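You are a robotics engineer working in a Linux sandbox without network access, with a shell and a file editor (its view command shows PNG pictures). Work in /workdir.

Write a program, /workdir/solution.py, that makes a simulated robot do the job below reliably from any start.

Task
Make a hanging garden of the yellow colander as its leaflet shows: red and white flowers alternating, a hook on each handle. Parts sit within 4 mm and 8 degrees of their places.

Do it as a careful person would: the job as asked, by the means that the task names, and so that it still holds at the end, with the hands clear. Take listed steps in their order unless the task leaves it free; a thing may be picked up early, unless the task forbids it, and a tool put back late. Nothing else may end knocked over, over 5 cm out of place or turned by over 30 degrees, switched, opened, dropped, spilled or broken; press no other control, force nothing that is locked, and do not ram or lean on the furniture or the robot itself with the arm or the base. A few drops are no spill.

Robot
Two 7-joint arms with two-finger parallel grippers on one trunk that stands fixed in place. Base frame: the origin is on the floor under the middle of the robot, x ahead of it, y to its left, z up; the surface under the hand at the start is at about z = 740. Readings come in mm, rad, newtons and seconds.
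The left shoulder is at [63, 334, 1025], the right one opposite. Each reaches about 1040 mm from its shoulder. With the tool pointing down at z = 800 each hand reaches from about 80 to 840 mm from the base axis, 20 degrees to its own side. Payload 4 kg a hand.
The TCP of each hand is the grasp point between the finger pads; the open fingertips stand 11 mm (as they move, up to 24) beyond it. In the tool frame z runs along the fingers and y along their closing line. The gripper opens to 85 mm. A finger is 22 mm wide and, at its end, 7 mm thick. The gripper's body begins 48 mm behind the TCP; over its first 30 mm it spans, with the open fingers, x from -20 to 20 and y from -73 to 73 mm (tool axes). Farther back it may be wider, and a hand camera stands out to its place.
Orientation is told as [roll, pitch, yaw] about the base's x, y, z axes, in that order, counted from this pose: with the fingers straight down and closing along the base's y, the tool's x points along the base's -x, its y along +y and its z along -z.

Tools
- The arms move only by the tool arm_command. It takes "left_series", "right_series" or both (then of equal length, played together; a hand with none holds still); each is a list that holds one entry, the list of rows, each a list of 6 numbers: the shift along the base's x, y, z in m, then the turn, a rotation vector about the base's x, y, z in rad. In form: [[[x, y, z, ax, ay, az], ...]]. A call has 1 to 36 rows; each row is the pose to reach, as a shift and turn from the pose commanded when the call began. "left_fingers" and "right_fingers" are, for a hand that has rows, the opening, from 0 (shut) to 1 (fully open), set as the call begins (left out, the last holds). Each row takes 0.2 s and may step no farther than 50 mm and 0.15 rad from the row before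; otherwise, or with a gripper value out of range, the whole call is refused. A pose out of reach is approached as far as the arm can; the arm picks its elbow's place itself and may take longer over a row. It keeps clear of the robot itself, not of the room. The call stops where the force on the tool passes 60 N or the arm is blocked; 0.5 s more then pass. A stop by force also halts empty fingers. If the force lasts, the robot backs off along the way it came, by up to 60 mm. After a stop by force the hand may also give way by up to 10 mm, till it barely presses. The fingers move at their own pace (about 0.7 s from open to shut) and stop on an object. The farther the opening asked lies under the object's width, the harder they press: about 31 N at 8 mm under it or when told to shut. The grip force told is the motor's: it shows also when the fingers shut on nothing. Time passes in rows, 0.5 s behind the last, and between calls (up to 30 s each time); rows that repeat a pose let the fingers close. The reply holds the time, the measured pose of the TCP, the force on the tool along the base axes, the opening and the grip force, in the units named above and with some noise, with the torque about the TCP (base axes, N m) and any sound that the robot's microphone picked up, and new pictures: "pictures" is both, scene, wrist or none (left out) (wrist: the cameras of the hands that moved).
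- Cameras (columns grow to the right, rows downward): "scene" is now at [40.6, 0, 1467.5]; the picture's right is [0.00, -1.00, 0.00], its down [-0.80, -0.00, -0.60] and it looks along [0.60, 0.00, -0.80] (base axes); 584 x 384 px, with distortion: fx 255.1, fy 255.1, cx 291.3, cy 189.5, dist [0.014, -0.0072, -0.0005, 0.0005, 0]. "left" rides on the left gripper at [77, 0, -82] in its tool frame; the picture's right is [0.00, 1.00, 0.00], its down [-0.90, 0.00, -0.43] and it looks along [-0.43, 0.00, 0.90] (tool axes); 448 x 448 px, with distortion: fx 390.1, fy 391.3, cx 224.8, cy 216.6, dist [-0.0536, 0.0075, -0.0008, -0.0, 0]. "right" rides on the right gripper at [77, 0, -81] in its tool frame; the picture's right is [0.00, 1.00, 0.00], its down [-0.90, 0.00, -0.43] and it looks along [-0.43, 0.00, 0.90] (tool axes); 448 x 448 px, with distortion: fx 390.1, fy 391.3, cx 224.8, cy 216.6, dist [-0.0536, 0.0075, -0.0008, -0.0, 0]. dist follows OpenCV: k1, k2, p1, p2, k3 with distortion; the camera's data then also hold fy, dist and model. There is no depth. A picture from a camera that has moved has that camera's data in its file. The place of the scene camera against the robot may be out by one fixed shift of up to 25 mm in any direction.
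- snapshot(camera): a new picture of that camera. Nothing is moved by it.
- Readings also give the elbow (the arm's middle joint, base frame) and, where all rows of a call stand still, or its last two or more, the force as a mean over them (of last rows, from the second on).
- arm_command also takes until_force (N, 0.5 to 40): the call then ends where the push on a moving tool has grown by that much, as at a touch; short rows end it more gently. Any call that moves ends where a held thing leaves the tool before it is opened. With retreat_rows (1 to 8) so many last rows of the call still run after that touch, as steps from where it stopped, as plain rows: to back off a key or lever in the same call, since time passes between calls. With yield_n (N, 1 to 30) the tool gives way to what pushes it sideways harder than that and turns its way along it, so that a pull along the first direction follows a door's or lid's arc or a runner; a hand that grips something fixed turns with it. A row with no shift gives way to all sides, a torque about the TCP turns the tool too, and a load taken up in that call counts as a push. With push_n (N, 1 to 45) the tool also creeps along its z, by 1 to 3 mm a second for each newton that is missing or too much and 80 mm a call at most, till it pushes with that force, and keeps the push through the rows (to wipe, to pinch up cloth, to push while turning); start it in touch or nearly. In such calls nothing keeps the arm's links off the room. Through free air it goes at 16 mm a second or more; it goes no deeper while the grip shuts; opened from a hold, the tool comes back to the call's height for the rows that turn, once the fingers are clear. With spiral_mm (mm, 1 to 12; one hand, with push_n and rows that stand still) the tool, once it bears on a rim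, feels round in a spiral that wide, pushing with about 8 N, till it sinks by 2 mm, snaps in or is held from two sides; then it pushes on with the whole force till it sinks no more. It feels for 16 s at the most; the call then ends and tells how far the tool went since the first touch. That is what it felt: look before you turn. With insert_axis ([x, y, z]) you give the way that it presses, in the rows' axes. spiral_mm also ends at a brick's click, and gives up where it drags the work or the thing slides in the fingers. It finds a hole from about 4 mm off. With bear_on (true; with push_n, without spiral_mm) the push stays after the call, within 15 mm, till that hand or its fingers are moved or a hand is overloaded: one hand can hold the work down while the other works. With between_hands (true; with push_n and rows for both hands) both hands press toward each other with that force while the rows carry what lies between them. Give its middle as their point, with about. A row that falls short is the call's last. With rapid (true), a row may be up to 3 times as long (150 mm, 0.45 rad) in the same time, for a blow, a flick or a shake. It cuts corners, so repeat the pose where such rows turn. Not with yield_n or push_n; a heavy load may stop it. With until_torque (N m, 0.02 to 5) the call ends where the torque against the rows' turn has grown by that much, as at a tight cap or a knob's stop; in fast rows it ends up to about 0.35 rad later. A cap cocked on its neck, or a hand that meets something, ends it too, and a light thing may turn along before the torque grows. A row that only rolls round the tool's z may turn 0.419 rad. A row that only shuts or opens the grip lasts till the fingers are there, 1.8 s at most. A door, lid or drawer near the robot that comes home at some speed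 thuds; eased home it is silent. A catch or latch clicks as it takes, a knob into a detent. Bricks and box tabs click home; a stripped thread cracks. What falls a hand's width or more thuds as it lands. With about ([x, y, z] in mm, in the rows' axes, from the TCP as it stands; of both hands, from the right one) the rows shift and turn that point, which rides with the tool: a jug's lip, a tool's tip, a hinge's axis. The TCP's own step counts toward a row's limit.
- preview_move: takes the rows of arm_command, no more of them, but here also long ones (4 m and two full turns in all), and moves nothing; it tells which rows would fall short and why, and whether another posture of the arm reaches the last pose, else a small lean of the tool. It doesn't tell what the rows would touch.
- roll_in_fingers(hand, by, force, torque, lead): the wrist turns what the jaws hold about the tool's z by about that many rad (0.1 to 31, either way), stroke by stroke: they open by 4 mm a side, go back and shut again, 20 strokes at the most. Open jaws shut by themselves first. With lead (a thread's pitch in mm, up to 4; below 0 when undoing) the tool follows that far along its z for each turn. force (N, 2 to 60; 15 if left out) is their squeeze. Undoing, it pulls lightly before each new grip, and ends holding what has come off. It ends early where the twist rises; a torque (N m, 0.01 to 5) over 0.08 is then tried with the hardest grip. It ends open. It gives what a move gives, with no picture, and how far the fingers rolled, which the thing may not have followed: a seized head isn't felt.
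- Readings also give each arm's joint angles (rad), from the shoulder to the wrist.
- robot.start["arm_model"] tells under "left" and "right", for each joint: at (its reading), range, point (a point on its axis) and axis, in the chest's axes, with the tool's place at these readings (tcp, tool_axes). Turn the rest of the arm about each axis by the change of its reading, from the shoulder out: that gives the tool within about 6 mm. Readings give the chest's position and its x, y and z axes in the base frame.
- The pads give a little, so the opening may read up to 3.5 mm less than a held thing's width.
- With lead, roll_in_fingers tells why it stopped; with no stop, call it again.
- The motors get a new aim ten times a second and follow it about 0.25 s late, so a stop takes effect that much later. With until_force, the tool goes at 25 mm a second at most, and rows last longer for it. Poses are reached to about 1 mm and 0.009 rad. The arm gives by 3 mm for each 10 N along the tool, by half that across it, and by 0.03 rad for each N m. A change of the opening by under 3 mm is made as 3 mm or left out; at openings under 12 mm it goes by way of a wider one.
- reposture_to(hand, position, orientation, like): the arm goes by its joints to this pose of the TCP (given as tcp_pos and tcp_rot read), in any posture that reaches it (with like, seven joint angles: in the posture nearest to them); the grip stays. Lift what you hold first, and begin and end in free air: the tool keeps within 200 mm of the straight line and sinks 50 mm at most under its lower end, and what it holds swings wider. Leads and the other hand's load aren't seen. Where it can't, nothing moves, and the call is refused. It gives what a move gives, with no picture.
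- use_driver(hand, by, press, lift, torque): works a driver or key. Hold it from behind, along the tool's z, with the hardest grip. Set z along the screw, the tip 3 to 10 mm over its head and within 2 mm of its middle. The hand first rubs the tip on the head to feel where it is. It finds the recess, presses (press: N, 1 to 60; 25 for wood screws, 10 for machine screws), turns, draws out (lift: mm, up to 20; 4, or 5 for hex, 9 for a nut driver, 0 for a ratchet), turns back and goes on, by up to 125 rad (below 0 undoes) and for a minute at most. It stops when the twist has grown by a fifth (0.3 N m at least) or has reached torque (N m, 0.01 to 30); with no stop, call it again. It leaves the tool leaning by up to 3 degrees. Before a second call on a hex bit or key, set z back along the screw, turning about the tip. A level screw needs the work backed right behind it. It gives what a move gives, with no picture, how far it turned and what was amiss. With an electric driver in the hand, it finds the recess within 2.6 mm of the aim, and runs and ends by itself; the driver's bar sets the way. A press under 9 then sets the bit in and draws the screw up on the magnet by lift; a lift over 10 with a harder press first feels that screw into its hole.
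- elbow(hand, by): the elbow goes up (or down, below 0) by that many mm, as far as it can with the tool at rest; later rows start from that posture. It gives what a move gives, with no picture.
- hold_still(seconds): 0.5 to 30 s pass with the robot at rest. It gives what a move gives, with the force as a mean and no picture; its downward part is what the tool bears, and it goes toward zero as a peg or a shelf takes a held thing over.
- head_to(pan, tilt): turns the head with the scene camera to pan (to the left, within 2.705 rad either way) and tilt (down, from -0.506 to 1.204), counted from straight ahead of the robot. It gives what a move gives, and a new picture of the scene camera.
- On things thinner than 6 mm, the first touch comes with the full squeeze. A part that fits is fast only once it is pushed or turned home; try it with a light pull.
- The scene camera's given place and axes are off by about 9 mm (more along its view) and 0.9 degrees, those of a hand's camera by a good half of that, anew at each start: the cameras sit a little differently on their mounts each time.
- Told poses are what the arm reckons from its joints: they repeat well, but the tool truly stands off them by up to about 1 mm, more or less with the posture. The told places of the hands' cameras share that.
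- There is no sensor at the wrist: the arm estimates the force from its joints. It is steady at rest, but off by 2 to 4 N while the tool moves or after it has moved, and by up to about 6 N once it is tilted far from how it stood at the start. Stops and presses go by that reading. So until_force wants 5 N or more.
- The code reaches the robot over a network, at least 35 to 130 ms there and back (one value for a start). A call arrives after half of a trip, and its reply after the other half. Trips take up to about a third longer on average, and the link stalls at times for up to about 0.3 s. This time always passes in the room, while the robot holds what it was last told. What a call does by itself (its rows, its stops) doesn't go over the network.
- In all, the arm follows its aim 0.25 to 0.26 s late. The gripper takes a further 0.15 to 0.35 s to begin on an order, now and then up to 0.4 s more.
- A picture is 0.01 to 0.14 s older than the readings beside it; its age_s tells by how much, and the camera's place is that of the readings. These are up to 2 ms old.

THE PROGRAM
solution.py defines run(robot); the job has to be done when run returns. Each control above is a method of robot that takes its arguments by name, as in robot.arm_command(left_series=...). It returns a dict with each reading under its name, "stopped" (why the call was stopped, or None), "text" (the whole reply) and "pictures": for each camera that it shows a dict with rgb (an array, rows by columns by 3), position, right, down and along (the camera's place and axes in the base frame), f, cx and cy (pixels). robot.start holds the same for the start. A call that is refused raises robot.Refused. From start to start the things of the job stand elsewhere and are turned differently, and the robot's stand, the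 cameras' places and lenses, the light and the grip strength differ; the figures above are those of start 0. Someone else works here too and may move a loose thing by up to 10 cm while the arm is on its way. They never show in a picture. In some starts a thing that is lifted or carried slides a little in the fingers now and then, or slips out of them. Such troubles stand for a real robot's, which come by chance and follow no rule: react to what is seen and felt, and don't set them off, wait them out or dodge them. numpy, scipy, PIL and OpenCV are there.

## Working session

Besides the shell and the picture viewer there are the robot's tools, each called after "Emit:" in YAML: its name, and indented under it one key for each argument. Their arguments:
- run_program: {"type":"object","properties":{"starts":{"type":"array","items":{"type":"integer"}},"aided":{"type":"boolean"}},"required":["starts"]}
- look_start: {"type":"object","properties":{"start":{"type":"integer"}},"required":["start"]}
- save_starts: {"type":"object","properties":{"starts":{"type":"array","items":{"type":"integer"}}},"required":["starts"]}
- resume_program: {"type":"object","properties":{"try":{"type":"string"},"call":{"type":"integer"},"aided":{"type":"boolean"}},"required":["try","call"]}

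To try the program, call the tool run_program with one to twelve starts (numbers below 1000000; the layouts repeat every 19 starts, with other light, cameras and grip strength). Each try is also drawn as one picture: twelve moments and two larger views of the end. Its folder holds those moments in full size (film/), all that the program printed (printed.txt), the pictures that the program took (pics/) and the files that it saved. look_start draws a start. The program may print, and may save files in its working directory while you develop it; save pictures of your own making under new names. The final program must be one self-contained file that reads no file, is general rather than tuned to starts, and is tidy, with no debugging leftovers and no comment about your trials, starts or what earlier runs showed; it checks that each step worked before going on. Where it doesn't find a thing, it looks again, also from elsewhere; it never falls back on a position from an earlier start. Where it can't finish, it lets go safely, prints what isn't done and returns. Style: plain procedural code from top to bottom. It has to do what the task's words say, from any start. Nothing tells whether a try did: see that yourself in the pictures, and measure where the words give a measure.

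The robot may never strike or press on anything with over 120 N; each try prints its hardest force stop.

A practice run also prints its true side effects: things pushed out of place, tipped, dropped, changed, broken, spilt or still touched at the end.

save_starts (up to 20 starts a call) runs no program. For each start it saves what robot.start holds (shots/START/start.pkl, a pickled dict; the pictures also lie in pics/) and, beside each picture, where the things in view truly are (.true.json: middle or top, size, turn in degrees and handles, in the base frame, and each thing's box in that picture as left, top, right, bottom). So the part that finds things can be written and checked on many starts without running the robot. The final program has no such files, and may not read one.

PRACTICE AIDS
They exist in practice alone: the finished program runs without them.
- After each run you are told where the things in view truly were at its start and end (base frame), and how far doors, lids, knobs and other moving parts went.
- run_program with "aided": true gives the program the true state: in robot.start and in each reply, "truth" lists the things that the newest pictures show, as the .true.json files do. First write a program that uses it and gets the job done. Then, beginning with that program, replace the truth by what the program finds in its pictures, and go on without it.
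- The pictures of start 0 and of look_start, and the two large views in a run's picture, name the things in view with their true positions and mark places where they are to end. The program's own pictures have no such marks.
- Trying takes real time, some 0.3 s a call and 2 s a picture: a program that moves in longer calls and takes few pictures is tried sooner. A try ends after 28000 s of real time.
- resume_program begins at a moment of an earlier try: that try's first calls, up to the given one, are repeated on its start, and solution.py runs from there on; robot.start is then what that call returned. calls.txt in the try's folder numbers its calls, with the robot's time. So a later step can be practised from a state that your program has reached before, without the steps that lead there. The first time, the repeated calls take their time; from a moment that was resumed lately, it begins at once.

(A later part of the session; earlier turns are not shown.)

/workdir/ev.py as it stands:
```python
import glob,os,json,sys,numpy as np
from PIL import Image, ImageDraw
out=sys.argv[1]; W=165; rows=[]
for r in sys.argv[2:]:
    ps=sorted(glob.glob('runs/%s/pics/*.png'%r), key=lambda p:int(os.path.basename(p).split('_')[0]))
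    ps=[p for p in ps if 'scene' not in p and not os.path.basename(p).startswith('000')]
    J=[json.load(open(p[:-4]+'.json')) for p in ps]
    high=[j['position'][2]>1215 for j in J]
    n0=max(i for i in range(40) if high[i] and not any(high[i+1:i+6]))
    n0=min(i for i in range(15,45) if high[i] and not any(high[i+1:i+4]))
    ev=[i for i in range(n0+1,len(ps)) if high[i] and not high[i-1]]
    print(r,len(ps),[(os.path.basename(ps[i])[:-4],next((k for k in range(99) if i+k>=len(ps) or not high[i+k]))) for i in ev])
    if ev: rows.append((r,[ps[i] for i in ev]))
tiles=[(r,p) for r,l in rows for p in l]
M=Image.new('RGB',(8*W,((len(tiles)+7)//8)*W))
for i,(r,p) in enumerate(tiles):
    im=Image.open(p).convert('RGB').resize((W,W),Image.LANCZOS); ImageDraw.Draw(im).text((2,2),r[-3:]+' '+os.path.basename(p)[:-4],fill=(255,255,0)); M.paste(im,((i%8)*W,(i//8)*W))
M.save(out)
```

View /tmp/b.png

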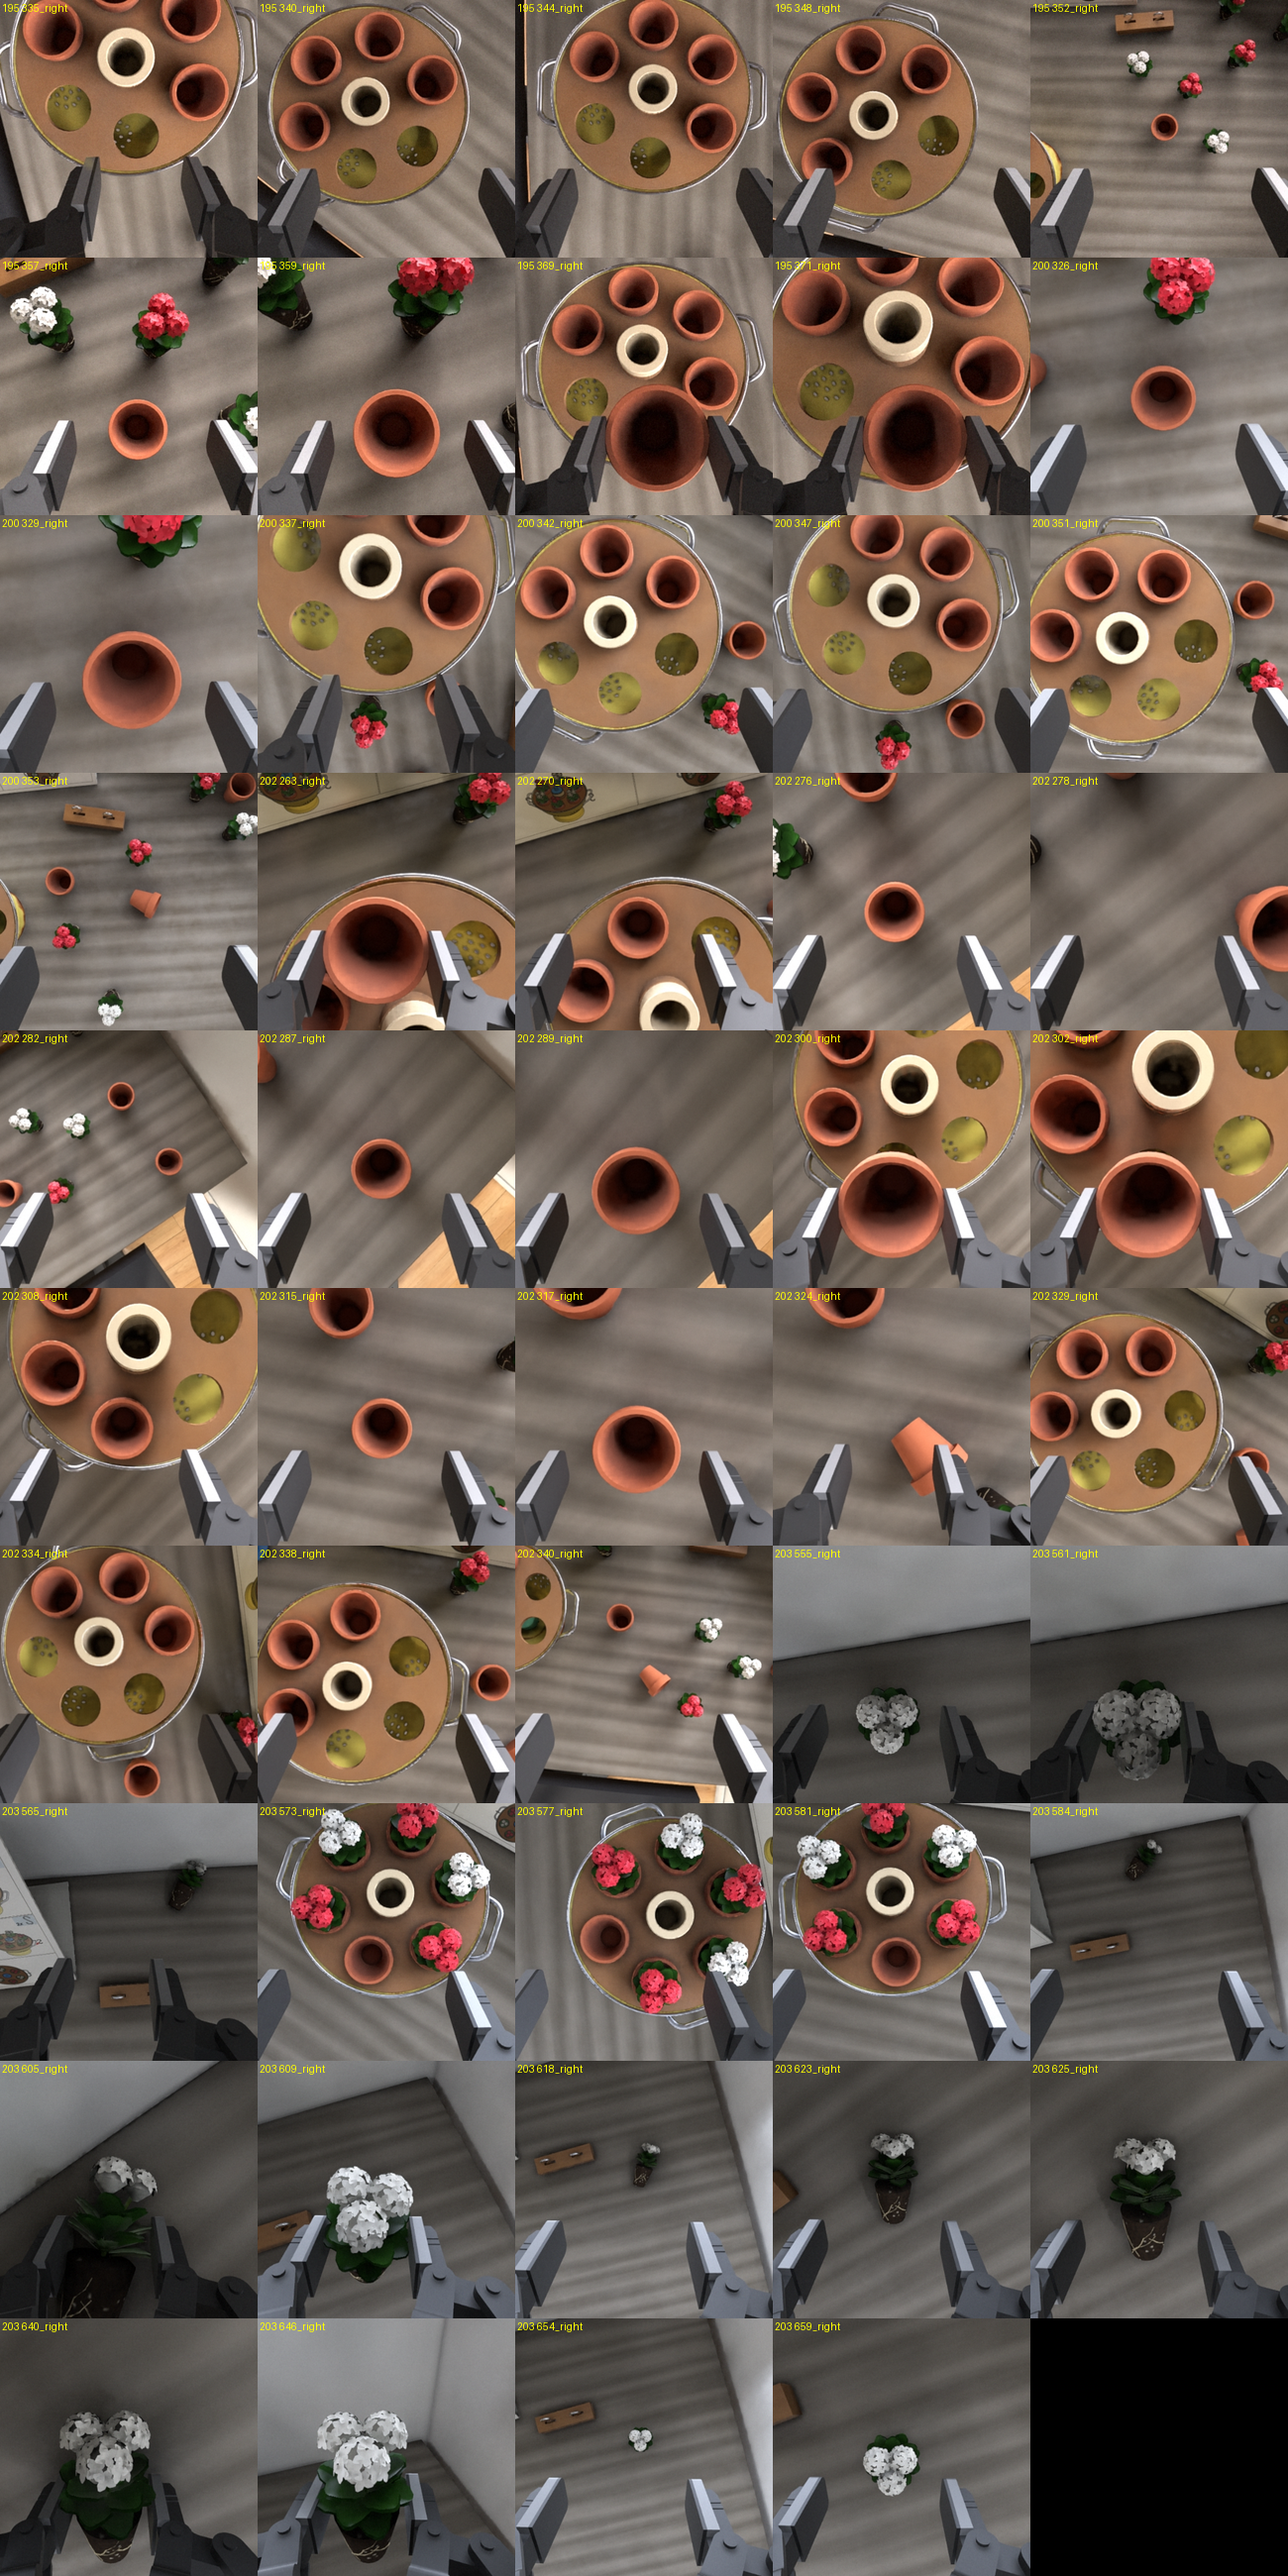

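```bash
cd /workdir && cmp solution.py final_090.py && echo same; grep -n -i "log(\|#DEV\|open(\|pickle\|truth\|trial\|debug\|imwrite\|\.save\|sleep" solution.py; grep -n "print(" solution.py; python -m pyflakes solution.py 2>&1 | head; grep -n "#" solution.py | cut -c1-170
```

```text
same
273:    return np.log(colours[..., [0, 2]] / colours[..., [1]])
359:    change = np.log((cv2.GaussianBlur(cam.rgb, (0, 0), 0.8) + 30.0) / (cv2.GaussianBlur(behind, (0, 0), 0.8) + 30.0))
808:        shade, inside = np.log(sample(cam.bright, pixels) + 1), (np.abs(pixels - 224) < 220).all(2)
1982:        print("Stopped:", trouble)
1991:    print("Not in place: " + ", ".join(lacking) if lacking else "The hanging garden is finished.")
python3.13: No module named pyflakes
24:OFF_THE_WALL = 160.0  # The wrist keeps this far from the wall on the right, which carries a rail of pegs.
25:UNSEEN_WALL = -520.0  # As long as that wall has not been seen, the arms keep in as if it stood this near.
26:NEAR_EDGE = 230.0  # Nearer to the robot than this, pictures show the floor and not the table.
35:# ---------------------------------------------------------------- moving the arms
256:# ---------------------------------------------------------------- cameras
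404:# ---------------------------------------------------------------- the colander, and the hand cameras' mounts
540:# ---------------------------------------------------------------- the parts, and finding them
551:# Seen from above, a part has an outline of edges and a face of its tint, maybe beside darker spots.
552:# It is gripped at the height "grip" with the fingertips no lower than "low"; "jaws" are its width,
553:# the opening to come with and the opening to ask for. Its foot ends "seat" over the table.
702:# ---------------------------------------------------------------- what stands where
704:# Views that cover the table, each as hand, x, y, heading and lean.
917:# ---------------------------------------------------------------- choosing how to hold the hand
1111:# ---------------------------------------------------------------- following the colander
1158:# ---------------------------------------------------------------- taking a part and setting it down
1546:# ---------------------------------------------------------------- hooks: where they are, and how to hold them
1560:# A hook's frame lies at the centre of the loop that is held, with x toward that loop's tip and z away from the
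1561:# other loop. It is hung with the back of the loop pinched, which leaves the eye free. Where it stands too far
1562:# off for that, or lies flat, the fingers span the loop instead, and the other hand takes it over.
1731:# ---------------------------------------------------------------- hooks: from hand to hand, and onto a handle
1939:# ---------------------------------------------------------------- the job
```

Emit:
run_program:
  starts: [204,205,206,207,208,209,210,211,212,213,214,215]

```text
start 204: the program ran to its end; ended at 1296 s after 779 calls; force stops 0; side effects: none; picture: runs/091_start204/film.png
truly, at the start (base frame, mm): yellow colander middle [547.0, 20.0, 805.0], turned 157.0 degrees; blue cup stopper middle [746.0, 312.0, 756.0], turned 39.0 degrees; cork pot disc middle [450.0, 348.0, 751.0], turned 105.0 degrees; clay watering cup middle [717.0, 398.0, 780.0], turned 44.0 degrees; round drain pad middle [920.0, 374.0, 750.0], turned -57.0 degrees; white flower plug middle [585.0, -509.0, 788.0], turned -178.0 degrees; red flower plug middle [502.0, -313.0, 788.0], turned -80.0 degrees; little clay pot middle [397.0, -322.0, 767.0], turned 147.0 degrees; white flower plug middle [636.0, -297.0, 788.0], turned -141.0 degrees; little clay pot middle [830.0, -477.0, 767.0], turned -12.0 degrees; red flower plug middle [924.0, -330.0, 788.0], turned -39.0 degrees; little clay pot middle [493.0, -197.0, 767.0], turned -102.0 degrees; large steel hook middle [768.0, -281.0, 770.0], turned -96.0 degrees; little clay pot middle [684.0, -214.0, 767.0], turned -88.0 degrees; red flower plug middle [494.0, -462.0, 788.0], turned 28.0 degrees; little clay pot middle [383.0, -428.0, 767.0], turned -97.0 degrees
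truly, at the end (base frame, mm): yellow colander middle [544.0, 24.0, 805.0], turned 156.0 degrees; blue cup stopper middle [544.0, 25.0, 911.0], turned -20.0 degrees; cork pot disc middle [544.0, 24.0, 875.0], turned 36.0 degrees; clay watering cup middle [544.0, 25.0, 864.0], turned -24.0 degrees; white flower plug middle [622.0, 35.0, 882.0], turned -109.0 degrees; red flower plug middle [575.0, 97.0, 882.0], turned 31.0 degrees; little clay pot middle [590.0, -37.0, 857.0], turned -106.0 degrees; white flower plug middle [514.0, -45.0, 882.0], turned -91.0 degrees; little clay pot middle [621.0, 34.0, 857.0], turned 11.0 degrees; red flower plug middle [467.0, 17.0, 882.0], turned -32.0 degrees; little clay pot middle [575.0, 96.0, 857.0], turned -20.0 degrees; large steel hook middle [420.0, 79.0, 845.0], turned 157.0 degrees; little clay pot middle [514.0, -45.0, 857.0], turned -58.0 degrees; red flower plug middle [589.0, -36.0, 882.0], turned 156.0 degrees; little clay pot middle [498.0, 87.0, 857.0], turned -115.0 degrees; little clay pot middle [467.0, 16.0, 857.0], turned -129.0 degrees
The hanging garden is finished.

start 205: the program ran to its end; ended at 1508 s after 881 calls; force stops 0; side effects: none; picture: runs/091_start205/film.png
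truly, at the start (base frame, mm): yellow colander middle [528.0, -10.0, 805.0], turned -178.0 degrees; blue cup stopper middle [647.0, 284.0, 756.0], turned -152.0 degrees; cork pot disc middle [432.0, 315.0, 751.0], turned 65.0 degrees; clay watering cup middle [740.0, 301.0, 780.0], turned -18.0 degrees; round drain pad middle [771.0, 441.0, 750.0], turned 166.0 degrees; white flower plug middle [849.0, -383.0, 788.0], turned -64.0 degrees; red flower plug middle [391.0, -256.0, 788.0], turned -177.0 degrees; little clay pot middle [546.0, -338.0, 767.0], turned -111.0 degrees; white flower plug middle [306.0, -242.0, 788.0], turned -157.0 degrees; little clay pot middle [552.0, -192.0, 767.0], turned -67.0 degrees; red flower plug middle [601.0, -520.0, 788.0], turned -28.0 degrees; little clay pot middle [631.0, -384.0, 767.0], turned -1.0 degrees; large steel hook middle [783.0, -319.0, 770.0], turned -93.0 degrees; little clay pot middle [542.0, -422.0, 767.0], turned 86.0 degrees; red flower plug middle [650.0, -248.0, 788.0], turned -145.0 degrees; little clay pot middle [313.0, -440.0, 767.0], turned -116.0 degrees
truly, at the end (base frame, mm): yellow colander middle [528.0, -10.0, 805.0], turned -178.0 degrees; blue cup stopper middle [528.0, -12.0, 911.0], turned 168.0 degrees; cork pot disc middle [527.0, -9.0, 875.0], turned 2.0 degrees; clay watering cup middle [528.0, -11.0, 864.0], turned -58.0 degrees; white flower plug middle [524.0, 67.0, 882.0], turned 55.0 degrees; red flower plug middle [461.0, 26.0, 882.0], turned 172.0 degrees; little clay pot middle [531.0, -88.0, 857.0], turned -28.0 degrees; white flower plug middle [463.0, -51.0, 882.0], turned 124.0 degrees; little clay pot middle [596.0, -46.0, 857.0], turned -166.0 degrees; red flower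 plug middle [593.0, 31.0, 882.0], turned 21.0 degrees; little clay pot middle [525.0, 66.0, 857.0], turned 111.0 degrees; large steel hook middle [392.0, -15.0, 845.0], turned -177.0 degrees; little clay pot middle [460.0, 26.0, 857.0], turned 133.0 degrees; red flower plug middle [532.0, -88.0, 882.0], turned -76.0 degrees; little clay pot middle [463.0, -51.0, 857.0], turned 20.0 degrees; little clay pot middle [593.0, 32.0, 857.0], turned 2.0 degrees
The hanging garden is finished.

start 206: the program ran to its end; ended at 1351 s after 814 calls; force stops 0; side effects: pressed on wallx- with the arm or base; picture: runs/091_start206/film.png
truly, at the start (base frame, mm): yellow colander middle [506.0, 252.0, 805.0], turned -8.0 degrees; blue cup stopper middle [720.0, 427.0, 756.0], turned -107.0 degrees; cork pot disc middle [546.0, 545.0, 751.0], turned 89.0 degrees; clay watering cup middle [717.0, 258.0, 780.0], turned 64.0 degrees; round drain pad middle [714.0, 350.0, 750.0], turned 95.0 degrees; white flower plug middle [639.0, -340.0, 788.0], turned 14.0 degrees; red flower plug middle [582.0, -97.0, 788.0], turned 0.0 degrees; little clay pot middle [511.0, -178.0, 767.0], turned -139.0 degrees; white flower plug middle [744.0, -388.0, 788.0], turned -175.0 degrees; little clay pot middle [550.0, 6.0, 767.0], turned -78.0 degrees; red flower plug middle [736.0, -193.0, 788.0], turned 103.0 degrees; little clay pot middle [709.0, -51.0, 767.0], turned -110.0 degrees; large steel hook middle [831.0, -120.0, 770.0], turned -66.0 degrees; little clay pot middle [619.0, -171.0, 767.0], turned 168.0 degrees; red flower plug middle [439.0, -62.0, 788.0], turned -140.0 degrees; little clay pot middle [700.0, 33.0, 767.0], turned 80.0 degrees
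truly, at the end (base frame, mm): yellow colander middle [506.0, 252.0, 805.0], turned -8.0 degrees; blue cup stopper middle [506.0, 251.0, 911.0], turned -127.0 degrees; cork pot disc middle [506.0, 252.0, 875.0], turned 52.0 degrees; clay watering cup middle [507.0, 252.0, 864.0], turned 63.0 degrees; white flower plug middle [445.0, 299.0, 882.0], turned 25.0 degrees; red flower plug middle [567.0, 205.0, 882.0], turned 71.0 degrees; little clay pot middle [435.0, 223.0, 857.0], turned -129.0 degrees; white flower plug middle [495.0, 176.0, 882.0], turned -85.0 degrees; little clay pot middle [577.0, 282.0, 857.0], turned -48.0 degrees; red flower plug middle [517.0, 329.0, 882.0], turned 133.0 degrees; little clay pot middle [567.0, 204.0, 857.0], turned -138.0 degrees; large steel hook middle [370.0, 271.0, 845.0], turned 172.0 degrees; little clay pot middle [496.0, 176.0, 857.0], turned -164.0 degrees; red flower plug middle [435.0, 223.0, 882.0], turned -140.0 degrees; little clay pot middle [444.0, 299.0, 857.0], turned 77.0 degrees; little clay pot middle [516.0, 329.0, 857.0], turned 64.0 degrees
The hanging garden is finished.

start 207: the program ran to its end; ended at 1068 s after 645 calls; force stops 0; side effects: none; picture: runs/091_start207/film.png
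truly, at the start (base frame, mm): yellow colander middle [439.0, -29.0, 805.0], turned 178.0 degrees; blue cup stopper middle [697.0, 15.0, 756.0], turned -13.0 degrees; cork pot disc middle [514.0, 320.0, 751.0], turned 124.0 degrees; clay watering cup middle [815.0, 321.0, 780.0], turned 21.0 degrees; round drain pad middle [824.0, 414.0, 750.0], turned 39.0 degrees; white flower plug middle [833.0, -498.0, 788.0], turned 7.0 degrees; red flower plug middle [403.0, -467.0, 788.0], turned -116.0 degrees; little clay pot middle [551.0, -230.0, 767.0], turned -66.0 degrees; white flower plug middle [479.0, -538.0, 788.0], turned 170.0 degrees; little clay pot middle [561.0, -421.0, 767.0], turned -22.0 degrees; red flower plug middle [646.0, -445.0, 788.0], turned -155.0 degrees; little clay pot middle [451.0, -223.0, 767.0], turned -2.0 degrees; large steel hook middle [763.0, -307.0, 770.0], turned -101.0 degrees; little clay pot middle [888.0, -334.0, 767.0], turned -33.0 degrees; red flower plug middle [432.0, -363.0, 788.0], turned -68.0 degrees; little clay pot middle [644.0, -84.0, 767.0], turned -71.0 degrees
truly, at the end (base frame, mm): yellow colander middle [439.0, -29.0, 805.0], turned 178.0 degrees; blue cup stopper middle [440.0, -29.0, 911.0], turned -4.0 degrees; cork pot disc middle [439.0, -29.0, 875.0], turned 57.0 degrees; clay watering cup middle [439.0, -29.0, 864.0], turned -19.0 degrees; white flower plug middle [508.0, 7.0, 882.0], turned 86.0 degrees; red flower plug middle [504.0, -70.0, 882.0], turned 33.0 degrees; little clay pot middle [443.0, 48.0, 857.0], turned 36.0 degrees; white flower plug middle [436.0, -105.0, 882.0], turned -93.0 degrees; little clay pot middle [507.0, 7.0, 857.0], turned 19.0 degrees; red flower plug middle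 [443.0, 49.0, 882.0], turned -15.0 degrees; little clay pot middle [374.0, 13.0, 857.0], turned -60.0 degrees; large steel hook middle [304.0, -23.0, 845.0], turned 179.0 degrees; little clay pot middle [436.0, -106.0, 857.0], turned 15.0 degrees; red flower plug middle [371.0, -64.0, 882.0], turned -28.0 degrees; little clay pot middle [371.0, -64.0, 857.0], turned -132.0 degrees; little clay pot middle [504.0, -70.0, 857.0], turned 117.0 degrees
The hanging garden is finished.

start 208: the program ran to its end; ended at 1169 s after 716 calls; force stops 0; side effects: none; picture: runs/091_start208/film.png
truly, at the start (base frame, mm): yellow colander middle [625.0, -26.0, 805.0], turned -174.0 degrees; blue cup stopper middle [733.0, 375.0, 756.0], turned 166.0 degrees; cork pot disc middle [487.0, 265.0, 751.0], turned 77.0 degrees; clay watering cup middle [749.0, 156.0, 780.0], turned -90.0 degrees; round drain pad middle [821.0, 301.0, 750.0], turned 97.0 degrees; white flower plug middle [702.0, -532.0, 788.0], turned -118.0 degrees; red flower plug middle [856.0, -491.0, 788.0], turned 120.0 degrees; little clay pot middle [435.0, -353.0, 767.0], turned -30.0 degrees; white flower plug middle [359.0, -445.0, 788.0], turned 12.0 degrees; little clay pot middle [630.0, -306.0, 767.0], turned -84.0 degrees; red flower plug middle [591.0, -542.0, 788.0], turned 141.0 degrees; little clay pot middle [639.0, -445.0, 767.0], turned -173.0 degrees; large steel hook middle [744.0, -274.0, 770.0], turned -85.0 degrees; little clay pot middle [658.0, -212.0, 767.0], turned -96.0 degrees; red flower plug middle [859.0, -392.0, 788.0], turned 117.0 degrees; little clay pot middle [408.0, -236.0, 767.0], turned 44.0 degrees
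truly, at the end (base frame, mm): yellow colander middle [625.0, -26.0, 805.0], turned -174.0 degrees; blue cup stopper middle [625.0, -27.0, 911.0], turned 137.0 degrees; cork pot disc middle [625.0, -26.0, 875.0], turned 66.0 degrees; clay watering cup middle [625.0, -26.0, 864.0], turned -100.0 degrees; white flower plug middle [618.0, 50.0, 882.0], turned -129.0 degrees; red flower plug middle [555.0, 4.0, 882.0], turned 123.0 degrees; little clay pot middle [617.0, 50.0, 857.0], turned 78.0 degrees; white flower plug middle [564.0, -72.0, 882.0], turned 122.0 degrees; little clay pot middle [689.0, 19.0, 857.0], turned -53.0 degrees; red flower plug middle [689.0, 19.0, 882.0], turned 154.0 degrees; little clay pot middle [563.0, -73.0, 857.0], turned 142.0 degrees; large steel hook middle [489.0, -41.0, 845.0], turned -174.0 degrees; little clay pot middle [555.0, 5.0, 857.0], turned -153.0 degrees; red flower plug middle [634.0, -102.0, 882.0], turned -153.0 degrees; little clay pot middle [634.0, -103.0, 857.0], turned 105.0 degrees; little clay pot middle [696.0, -58.0, 857.0], turned 125.0 degrees
The hanging garden is finished.

start 209: the program ran to its end; ended at 1077 s after 666 calls; force stops 0; side effects: none; picture: runs/091_start209/film.png
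truly, at the start (base frame, mm): yellow colander middle [560.0, 19.0, 805.0], turned -88.0 degrees; blue cup stopper middle [830.0, 306.0, 756.0], turned 171.0 degrees; cork pot disc middle [450.0, 331.0, 751.0], turned 163.0 degrees; clay watering cup middle [900.0, 300.0, 780.0], turned 84.0 degrees; round drain pad middle [749.0, 377.0, 750.0], turned -85.0 degrees; white flower plug middle [687.0, -425.0, 788.0], turned -122.0 degrees; red flower plug middle [356.0, -322.0, 788.0], turned -10.0 degrees; little clay pot middle [471.0, -536.0, 767.0], turned -153.0 degrees; white flower plug middle [493.0, -325.0, 788.0], turned -171.0 degrees; little clay pot middle [586.0, -457.0, 767.0], turned 167.0 degrees; red flower plug middle [524.0, -229.0, 788.0], turned -61.0 degrees; little clay pot middle [601.0, -273.0, 767.0], turned -90.0 degrees; large steel hook middle [748.0, -278.0, 770.0], turned -72.0 degrees; little clay pot middle [628.0, -188.0, 767.0], turned 120.0 degrees; red flower plug middle [747.0, -12.0, 788.0], turned 85.0 degrees; little clay pot middle [574.0, -369.0, 767.0], turned 85.0 degrees
truly, at the end (base frame, mm): yellow colander middle [560.0, 19.0, 805.0], turned -88.0 degrees; blue cup stopper middle [561.0, 19.0, 911.0], turned 141.0 degrees; cork pot disc middle [559.0, 19.0, 875.0], turned 153.0 degrees; clay watering cup middle [560.0, 19.0, 864.0], turned 53.0 degrees; white flower plug middle [602.0, -46.0, 882.0], turned 20.0 degrees; red flower plug middle [519.0, 84.0, 882.0], turned 0.0 degrees; little clay pot middle [595.0, 88.0, 857.0], turned -63.0 degrees; white flower plug middle [596.0, 88.0, 882.0], turned -151.0 degrees; little clay pot middle [518.0, 84.0, 857.0], turned 156.0 degrees; red flower plug middle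 [638.0, 23.0, 882.0], turned -113.0 degrees; little clay pot middle [525.0, -51.0, 857.0], turned -18.0 degrees; little clay pot middle [483.0, 15.0, 857.0], turned 88.0 degrees; red flower plug middle [525.0, -50.0, 882.0], turned 54.0 degrees; little clay pot middle [602.0, -46.0, 857.0], turned -166.0 degrees; little clay pot middle [637.0, 22.0, 857.0], turned 61.0 degrees; white flower plug middle [483.0, 15.0, 882.0], turned -169.0 degrees
The hanging garden is finished.

start 210: the program ran to its end; ended at 1110 s after 678 calls; force stops 0; side effects: none; picture: runs/091_start210/film.png
truly, at the start (base frame, mm): yellow colander middle [546.0, 30.0, 805.0], turned -81.0 degrees; blue cup stopper middle [748.0, 36.0, 756.0], turned -25.0 degrees; cork pot disc middle [528.0, 359.0, 751.0], turned 104.0 degrees; clay watering cup middle [800.0, 347.0, 780.0], turned 60.0 degrees; round drain pad middle [890.0, 322.0, 750.0], turned -141.0 degrees; white flower plug middle [855.0, -310.0, 788.0], turned -58.0 degrees; red flower plug middle [431.0, -418.0, 788.0], turned -167.0 degrees; little clay pot middle [524.0, -198.0, 767.0], turned -85.0 degrees; white flower plug middle [450.0, -294.0, 788.0], turned -71.0 degrees; little clay pot middle [665.0, -516.0, 767.0], turned -43.0 degrees; red flower plug middle [576.0, -558.0, 788.0], turned -39.0 degrees; little clay pot middle [532.0, -311.0, 767.0], turned -78.0 degrees; large steel hook middle [756.0, -294.0, 770.0], turned -92.0 degrees; little clay pot middle [716.0, -184.0, 767.0], turned 51.0 degrees; red flower plug middle [628.0, -204.0, 788.0], turned 127.0 degrees; little clay pot middle [644.0, -293.0, 767.0], turned -97.0 degrees
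truly, at the end (base frame, mm): yellow colander middle [546.0, 30.0, 805.0], turned -81.0 degrees; blue cup stopper middle [547.0, 30.0, 911.0], turned -55.0 degrees; cork pot disc middle [545.0, 30.0, 875.0], turned 99.0 degrees; clay watering cup middle [546.0, 30.0, 864.0], turned 31.0 degrees; white flower plug middle [594.0, -29.0, 882.0], turned 52.0 degrees; red flower plug middle [498.0, 90.0, 882.0], turned 172.0 degrees; little clay pot middle [573.0, 103.0, 857.0], turned -18.0 degrees; white flower plug middle [470.0, 19.0, 882.0], turned -71.0 degrees; little clay pot middle [594.0, -29.0, 857.0], turned 75.0 degrees; red flower plug middle [519.0, -40.0, 882.0], turned 34.0 degrees; little clay pot middle [519.0, -41.0, 857.0], turned 2.0 degrees; large steel hook middle [567.0, -106.0, 845.0], turned -82.0 degrees; little clay pot middle [622.0, 43.0, 857.0], turned 48.0 degrees; red flower plug middle [621.0, 42.0, 882.0], turned 166.0 degrees; little clay pot middle [469.0, 19.0, 857.0], turned -117.0 degrees; little clay pot middle [497.0, 90.0, 857.0], turned -41.0 degrees
The hanging garden is finished.

start 211: the program ran to its end; ended at 1070 s after 658 calls; force stops 0; side effects: none; picture: runs/091_start211/film.png
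truly, at the start (base frame, mm): yellow colander middle [566.0, 83.0, 805.0], turned 4.0 degrees; blue cup stopper middle [671.0, 316.0, 756.0], turned -89.0 degrees; cork pot disc middle [499.0, 370.0, 751.0], turned 2.0 degrees; clay watering cup middle [888.0, 319.0, 780.0], turned -108.0 degrees; round drain pad middle [827.0, 526.0, 750.0], turned -179.0 degrees; white flower plug middle [654.0, -339.0, 788.0], turned 137.0 degrees; red flower plug middle [548.0, -366.0, 788.0], turned -162.0 degrees; little clay pot middle [600.0, -166.0, 767.0], turned -17.0 degrees; white flower plug middle [353.0, -61.0, 788.0], turned -79.0 degrees; little clay pot middle [345.0, -216.0, 767.0], turned -48.0 degrees; red flower plug middle [820.0, -426.0, 788.0], turned -103.0 degrees; little clay pot middle [451.0, -268.0, 767.0], turned -153.0 degrees; large steel hook middle [731.0, -251.0, 770.0], turned -81.0 degrees; little clay pot middle [699.0, -151.0, 767.0], turned -114.0 degrees; red flower plug middle [594.0, -257.0, 788.0], turned 113.0 degrees; little clay pot middle [847.0, -266.0, 767.0], turned 129.0 degrees
truly, at the end (base frame, mm): yellow colander middle [566.0, 84.0, 805.0], turned 5.0 degrees; blue cup stopper middle [567.0, 83.0, 911.0], turned -117.0 degrees; cork pot disc middle [567.0, 84.0, 875.0], turned -55.0 degrees; clay watering cup middle [567.0, 82.0, 864.0], turned -88.0 degrees; white flower plug middle [562.0, 161.0, 882.0], turned 105.0 degrees; red flower plug middle [573.0, 8.0, 882.0], turned -84.0 degrees; little clay pot middle [503.0, 40.0, 857.0], turned 42.0 degrees; white flower plug middle [636.0, 51.0, 882.0], turned -19.0 degrees; little clay pot middle [573.0, 7.0, 857.0], turned 45.0 degrees; red flower plug middle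 [498.0, 116.0, 882.0], turned -103.0 degrees; little clay pot middle [562.0, 161.0, 857.0], turned -52.0 degrees; large steel hook middle [429.0, 71.0, 846.0], turned -176.0 degrees; little clay pot middle [631.0, 129.0, 857.0], turned -40.0 degrees; red flower plug middle [631.0, 129.0, 882.0], turned -175.0 degrees; little clay pot middle [637.0, 51.0, 857.0], turned 90.0 degrees; little clay pot middle [498.0, 116.0, 857.0], turned -68.0 degrees
The hanging garden is finished.

start 212: the program ran to its end; ended at 1202 s after 749 calls; force stops 0; side effects: none; picture: runs/091_start212/film.png
truly, at the start (base frame, mm): yellow colander middle [584.0, 60.0, 805.0], turned -90.0 degrees; blue cup stopper middle [747.0, 543.0, 756.0], turned 10.0 degrees; cork pot disc middle [495.0, 392.0, 751.0], turned -92.0 degrees; clay watering cup middle [753.0, 194.0, 780.0], turned -154.0 degrees; round drain pad middle [758.0, 391.0, 750.0], turned 127.0 degrees; white flower plug middle [412.0, -71.0, 788.0], turned -26.0 degrees; red flower plug middle [836.0, -376.0, 788.0], turned -171.0 degrees; little clay pot middle [565.0, -260.0, 767.0], turned -111.0 degrees; white flower plug middle [524.0, -347.0, 788.0], turned -3.0 degrees; little clay pot middle [891.0, -234.0, 767.0], turned 70.0 degrees; red flower plug middle [681.0, -148.0, 788.0], turned 117.0 degrees; little clay pot middle [327.0, 18.0, 767.0], turned 76.0 degrees; large steel hook middle [766.0, -207.0, 770.0], turned -98.0 degrees; little clay pot middle [646.0, -473.0, 767.0], turned -149.0 degrees; red flower plug middle [794.0, -479.0, 788.0], turned 99.0 degrees; little clay pot middle [679.0, -223.0, 767.0], turned -89.0 degrees
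truly, at the end (base frame, mm): yellow colander middle [584.0, 60.0, 805.0], turned -90.0 degrees; blue cup stopper middle [583.0, 59.0, 911.0], turned -39.0 degrees; cork pot disc middle [584.0, 60.0, 875.0], turned -150.0 degrees; clay watering cup middle [584.0, 60.0, 864.0], turned 176.0 degrees; white flower plug middle [507.0, 61.0, 882.0], turned -16.0 degrees; red flower plug middle [545.0, 126.0, 882.0], turned 154.0 degrees; little clay pot middle [622.0, -7.0, 857.0], turned -34.0 degrees; white flower plug middle [623.0, 127.0, 882.0], turned 16.0 degrees; little clay pot middle [546.0, -5.0, 857.0], turned 96.0 degrees; red flower plug middle [545.0, -6.0, 882.0], turned 146.0 degrees; little clay pot middle [622.0, 127.0, 857.0], turned -173.0 degrees; large steel hook middle [584.0, -77.0, 845.0], turned -91.0 degrees; little clay pot middle [545.0, 127.0, 857.0], turned -14.0 degrees; red flower plug middle [661.0, 60.0, 882.0], turned 167.0 degrees; little clay pot middle [506.0, 60.0, 857.0], turned -148.0 degrees; little clay pot middle [661.0, 59.0, 857.0], turned -99.0 degrees
The hanging garden is finished.

start 213: the program ran to its end; ended at 1077 s after 658 calls; force stops 0; side effects: none; picture: runs/091_start213/film.png
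truly, at the start (base frame, mm): yellow colander middle [503.0, 137.0, 805.0], turned -179.0 degrees; blue cup stopper middle [867.0, 507.0, 756.0], turned 99.0 degrees; cork pot disc middle [482.0, 464.0, 751.0], turned 138.0 degrees; clay watering cup middle [895.0, 424.0, 780.0], turned 180.0 degrees; round drain pad middle [737.0, 363.0, 750.0], turned -17.0 degrees; white flower plug middle [725.0, -354.0, 788.0], turned -50.0 degrees; red flower plug middle [557.0, -187.0, 788.0], turned -177.0 degrees; little clay pot middle [433.0, -306.0, 767.0], turned -142.0 degrees; white flower plug middle [537.0, -299.0, 788.0], turned -84.0 degrees; little clay pot middle [526.0, -416.0, 767.0], turned -167.0 degrees; red flower plug middle [676.0, -83.0, 788.0], turned -119.0 degrees; little clay pot middle [644.0, -219.0, 767.0], turned -94.0 degrees; large steel hook middle [758.0, -135.0, 770.0], turned -95.0 degrees; little clay pot middle [716.0, 44.0, 767.0], turned 17.0 degrees; red flower plug middle [872.0, -149.0, 788.0], turned 175.0 degrees; little clay pot middle [620.0, -320.0, 767.0], turned 151.0 degrees
truly, at the end (base frame, mm): yellow colander middle [503.0, 137.0, 805.0], turned -179.0 degrees; blue cup stopper middle [502.0, 134.0, 911.0], turned 90.0 degrees; cork pot disc middle [503.0, 137.0, 875.0], turned 121.0 degrees; clay watering cup middle [503.0, 136.0, 864.0], turned -169.0 degrees; white flower plug middle [503.0, 215.0, 882.0], turned -18.0 degrees; red flower plug middle [435.0, 174.0, 882.0], turned 154.0 degrees; little clay pot middle [436.0, 97.0, 857.0], turned -34.0 degrees; white flower plug middle [571.0, 100.0, 882.0], turned 16.0 degrees; little clay pot middle [435.0, 174.0, 857.0], turned -177.0 degrees; red flower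 plug middle [570.0, 177.0, 882.0], turned -108.0 degrees; little clay pot middle [571.0, 100.0, 857.0], turned -146.0 degrees; large steel hook middle [366.0, 133.0, 845.0], turned -179.0 degrees; little clay pot middle [569.0, 177.0, 857.0], turned 88.0 degrees; red flower plug middle [505.0, 60.0, 882.0], turned -115.0 degrees; little clay pot middle [504.0, 59.0, 857.0], turned -130.0 degrees; little clay pot middle [502.0, 215.0, 857.0], turned -138.0 degrees
The hanging garden is finished.

start 214: the program ran to its end; ended at 1090 s after 668 calls; force stops 0; side effects: none; picture: runs/091_start214/film.png
truly, at the start (base frame, mm): yellow colander middle [421.0, -19.0, 805.0], turned -3.0 degrees; blue cup stopper middle [681.0, 296.0, 756.0], turned -110.0 degrees; cork pot disc middle [504.0, 354.0, 751.0], turned 5.0 degrees; clay watering cup middle [624.0, 157.0, 780.0], turned 135.0 degrees; round drain pad middle [865.0, 215.0, 750.0], turned 43.0 degrees; white flower plug middle [647.0, -284.0, 788.0], turned -68.0 degrees; red flower plug middle [601.0, -386.0, 788.0], turned -35.0 degrees; little clay pot middle [519.0, -333.0, 767.0], turned -79.0 degrees; white flower plug middle [489.0, -438.0, 788.0], turned 178.0 degrees; little clay pot middle [913.0, -345.0, 767.0], turned 95.0 degrees; red flower plug middle [666.0, -494.0, 788.0], turned 70.0 degrees; little clay pot middle [601.0, -201.0, 767.0], turned -111.0 degrees; large steel hook middle [756.0, -259.0, 770.0], turned -86.0 degrees; little clay pot middle [747.0, -144.0, 767.0], turned -108.0 degrees; red flower plug middle [779.0, -477.0, 788.0], turned -54.0 degrees; little clay pot middle [420.0, -264.0, 767.0], turned -166.0 degrees
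truly, at the end (base frame, mm): yellow colander middle [421.0, -19.0, 805.0], turned -3.0 degrees; blue cup stopper middle [421.0, -17.0, 911.0], turned -149.0 degrees; cork pot disc middle [420.0, -17.0, 875.0], turned -62.0 degrees; clay watering cup middle [421.0, -18.0, 864.0], turned 115.0 degrees; white flower plug middle [418.0, -95.0, 882.0], turned 0.0 degrees; red flower plug middle [486.0, -58.0, 882.0], turned 105.0 degrees; little clay pot middle [418.0, -95.0, 857.0], turned 33.0 degrees; white flower plug middle [355.0, 23.0, 882.0], turned 169.0 degrees; little clay pot middle [352.0, -54.0, 857.0], turned 22.0 degrees; red flower plug middle [352.0, -53.0, 882.0], turned 121.0 degrees; little clay pot middle [355.0, 24.0, 857.0], turned -127.0 degrees; large steel hook middle [284.0, -11.0, 845.0], turned 177.0 degrees; little clay pot middle [423.0, 60.0, 857.0], turned -156.0 degrees; red flower plug middle [422.0, 60.0, 882.0], turned 85.0 degrees; little clay pot middle [486.0, -59.0, 857.0], turned 130.0 degrees; little clay pot middle [489.0, 19.0, 857.0], turned 96.0 degrees
The hanging garden is finished.

start 215: the program ran to its end; ended at 1060 s after 656 calls; force stops 0; side effects: none; picture: runs/091_start215/film.png
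truly, at the start (base frame, mm): yellow colander middle [481.0, 99.0, 805.0], turned 115.0 degrees; blue cup stopper middle [704.0, 38.0, 756.0], turned -156.0 degrees; cork pot disc middle [506.0, 450.0, 751.0], turned 100.0 degrees; clay watering cup middle [737.0, 135.0, 780.0], turned 52.0 degrees; round drain pad middle [713.0, 297.0, 750.0], turned 51.0 degrees; white flower plug middle [756.0, -451.0, 788.0], turned -115.0 degrees; red flower plug middle [391.0, -166.0, 788.0], turned 17.0 degrees; little clay pot middle [511.0, -139.0, 767.0], turned -18.0 degrees; white flower plug middle [440.0, -363.0, 788.0], turned 13.0 degrees; little clay pot middle [680.0, -137.0, 767.0], turned -63.0 degrees; red flower plug middle [551.0, -430.0, 788.0], turned 172.0 degrees; little clay pot middle [484.0, -281.0, 767.0], turned 154.0 degrees; large steel hook middle [733.0, -232.0, 770.0], turned -80.0 degrees; little clay pot middle [822.0, -234.0, 767.0], turned 90.0 degrees; red flower plug middle [744.0, -47.0, 788.0], turned -8.0 degrees; little clay pot middle [629.0, -357.0, 767.0], turned 82.0 degrees
truly, at the end (base frame, mm): yellow colander middle [481.0, 99.0, 805.0], turned 115.0 degrees; blue cup stopper middle [482.0, 98.0, 911.0], turned -136.0 degrees; cork pot disc middle [481.0, 98.0, 875.0], turned 54.0 degrees; clay watering cup middle [481.0, 98.0, 864.0], turned 42.0 degrees; white flower plug middle [488.0, 175.0, 882.0], turned 25.0 degrees; red flower plug middle [474.0, 21.0, 882.0], turned 56.0 degrees; little clay pot middle [544.0, 53.0, 857.0], turned -84.0 degrees; white flower plug middle [411.0, 66.0, 882.0], turned 45.0 degrees; little clay pot middle [550.0, 130.0, 857.0], turned -4.0 degrees; red flower plug middle [551.0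, 130.0, 882.0], turned -107.0 degrees; little clay pot middle [417.0, 143.0, 857.0], turned 116.0 degrees; little clay pot middle [488.0, 176.0, 857.0], turned 178.0 degrees; red flower plug middle [418.0, 143.0, 882.0], turned -48.0 degrees; little clay pot middle [410.0, 66.0, 857.0], turned 53.0 degrees; little clay pot middle [473.0, 21.0, 857.0], turned 25.0 degrees; white flower plug middle [543.0, 53.0, 882.0], turned -148.0 degrees
The hanging garden is finished.
```

```bash
cd /workdir; R="091_start204 091_start205 091_start206 091_start207 091_start208 091_start209 091_start210 091_start211 091_start212 091_start213 091_start214 091_start215"; python ev.py /tmp/a.png $R; cat runs/091_start206/printed.txt; grep -v "arm_command$\|snapshot$\|reposture_to$" runs/091_start206/calls.txt | head -20; cat p2c.py
```

```text
091_start204 149 [('154_left', 1), ('821_right', 1)]
091_start205 145 [('240_right', 1), ('332_right', 1), ('934_right', 1)]
091_start206 134 [('861_right', 1)]
091_start207 127 [('692_right', 1)]
091_start208 138 [('338_right', 1), ('392_right', 1), ('764_right', 1)]
091_start209 129 [('583_right', 1), ('706_right', 1)]
091_start210 131 [('131_left', 1), ('718_right', 1)]
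091_start211 131 [('182_left', 1), ('287_right', 1), ('700_right', 1)]
091_start212 142 [('519_right', 1), ('566_right', 1), ('666_right', 1), ('791_right', 1)]
091_start213 128 [('187_left', 1), ('697_right', 1)]
091_start214 130 [('234_left', 1), ('361_right', 1), ('715_right', 1)]
091_start215 129 [('161_right', 1), ('695_right', 1)]
The hanging garden is finished.
5 16.8 s head_to
32 72.0 s head_to
import glob,os,sys
def p2c(r):
    ps=sorted(int(os.path.basename(p).split('_')[0]) for p in glob.glob('runs/%s/pics/*.png'%r) if not os.path.basename(p).startswith('000'))
    cs=[l.split() for l in open('runs/%s/calls.txt'%r)]
    sn=[int(c[0]) for c in cs if c[3] in('snapshot','head_to')]
    assert len(ps)==len(sn),(len(ps),len(sn))
    return dict(zip(ps,sn)),cs
if __name__=='__main__':
    m,cs=p2c(sys.argv[1]); lo,hi=map(int,sys.argv[2:4]); inv={v:k for k,v in m.items()}
    print(' '.join('%s(%s):%s'%(c[0],c[1],'PIC%d'%inv[int(c[0])] if int(c[0]) in inv else c[3][:3]) for c in cs if m[lo]<=int(c[0])<=m[hi]))
```

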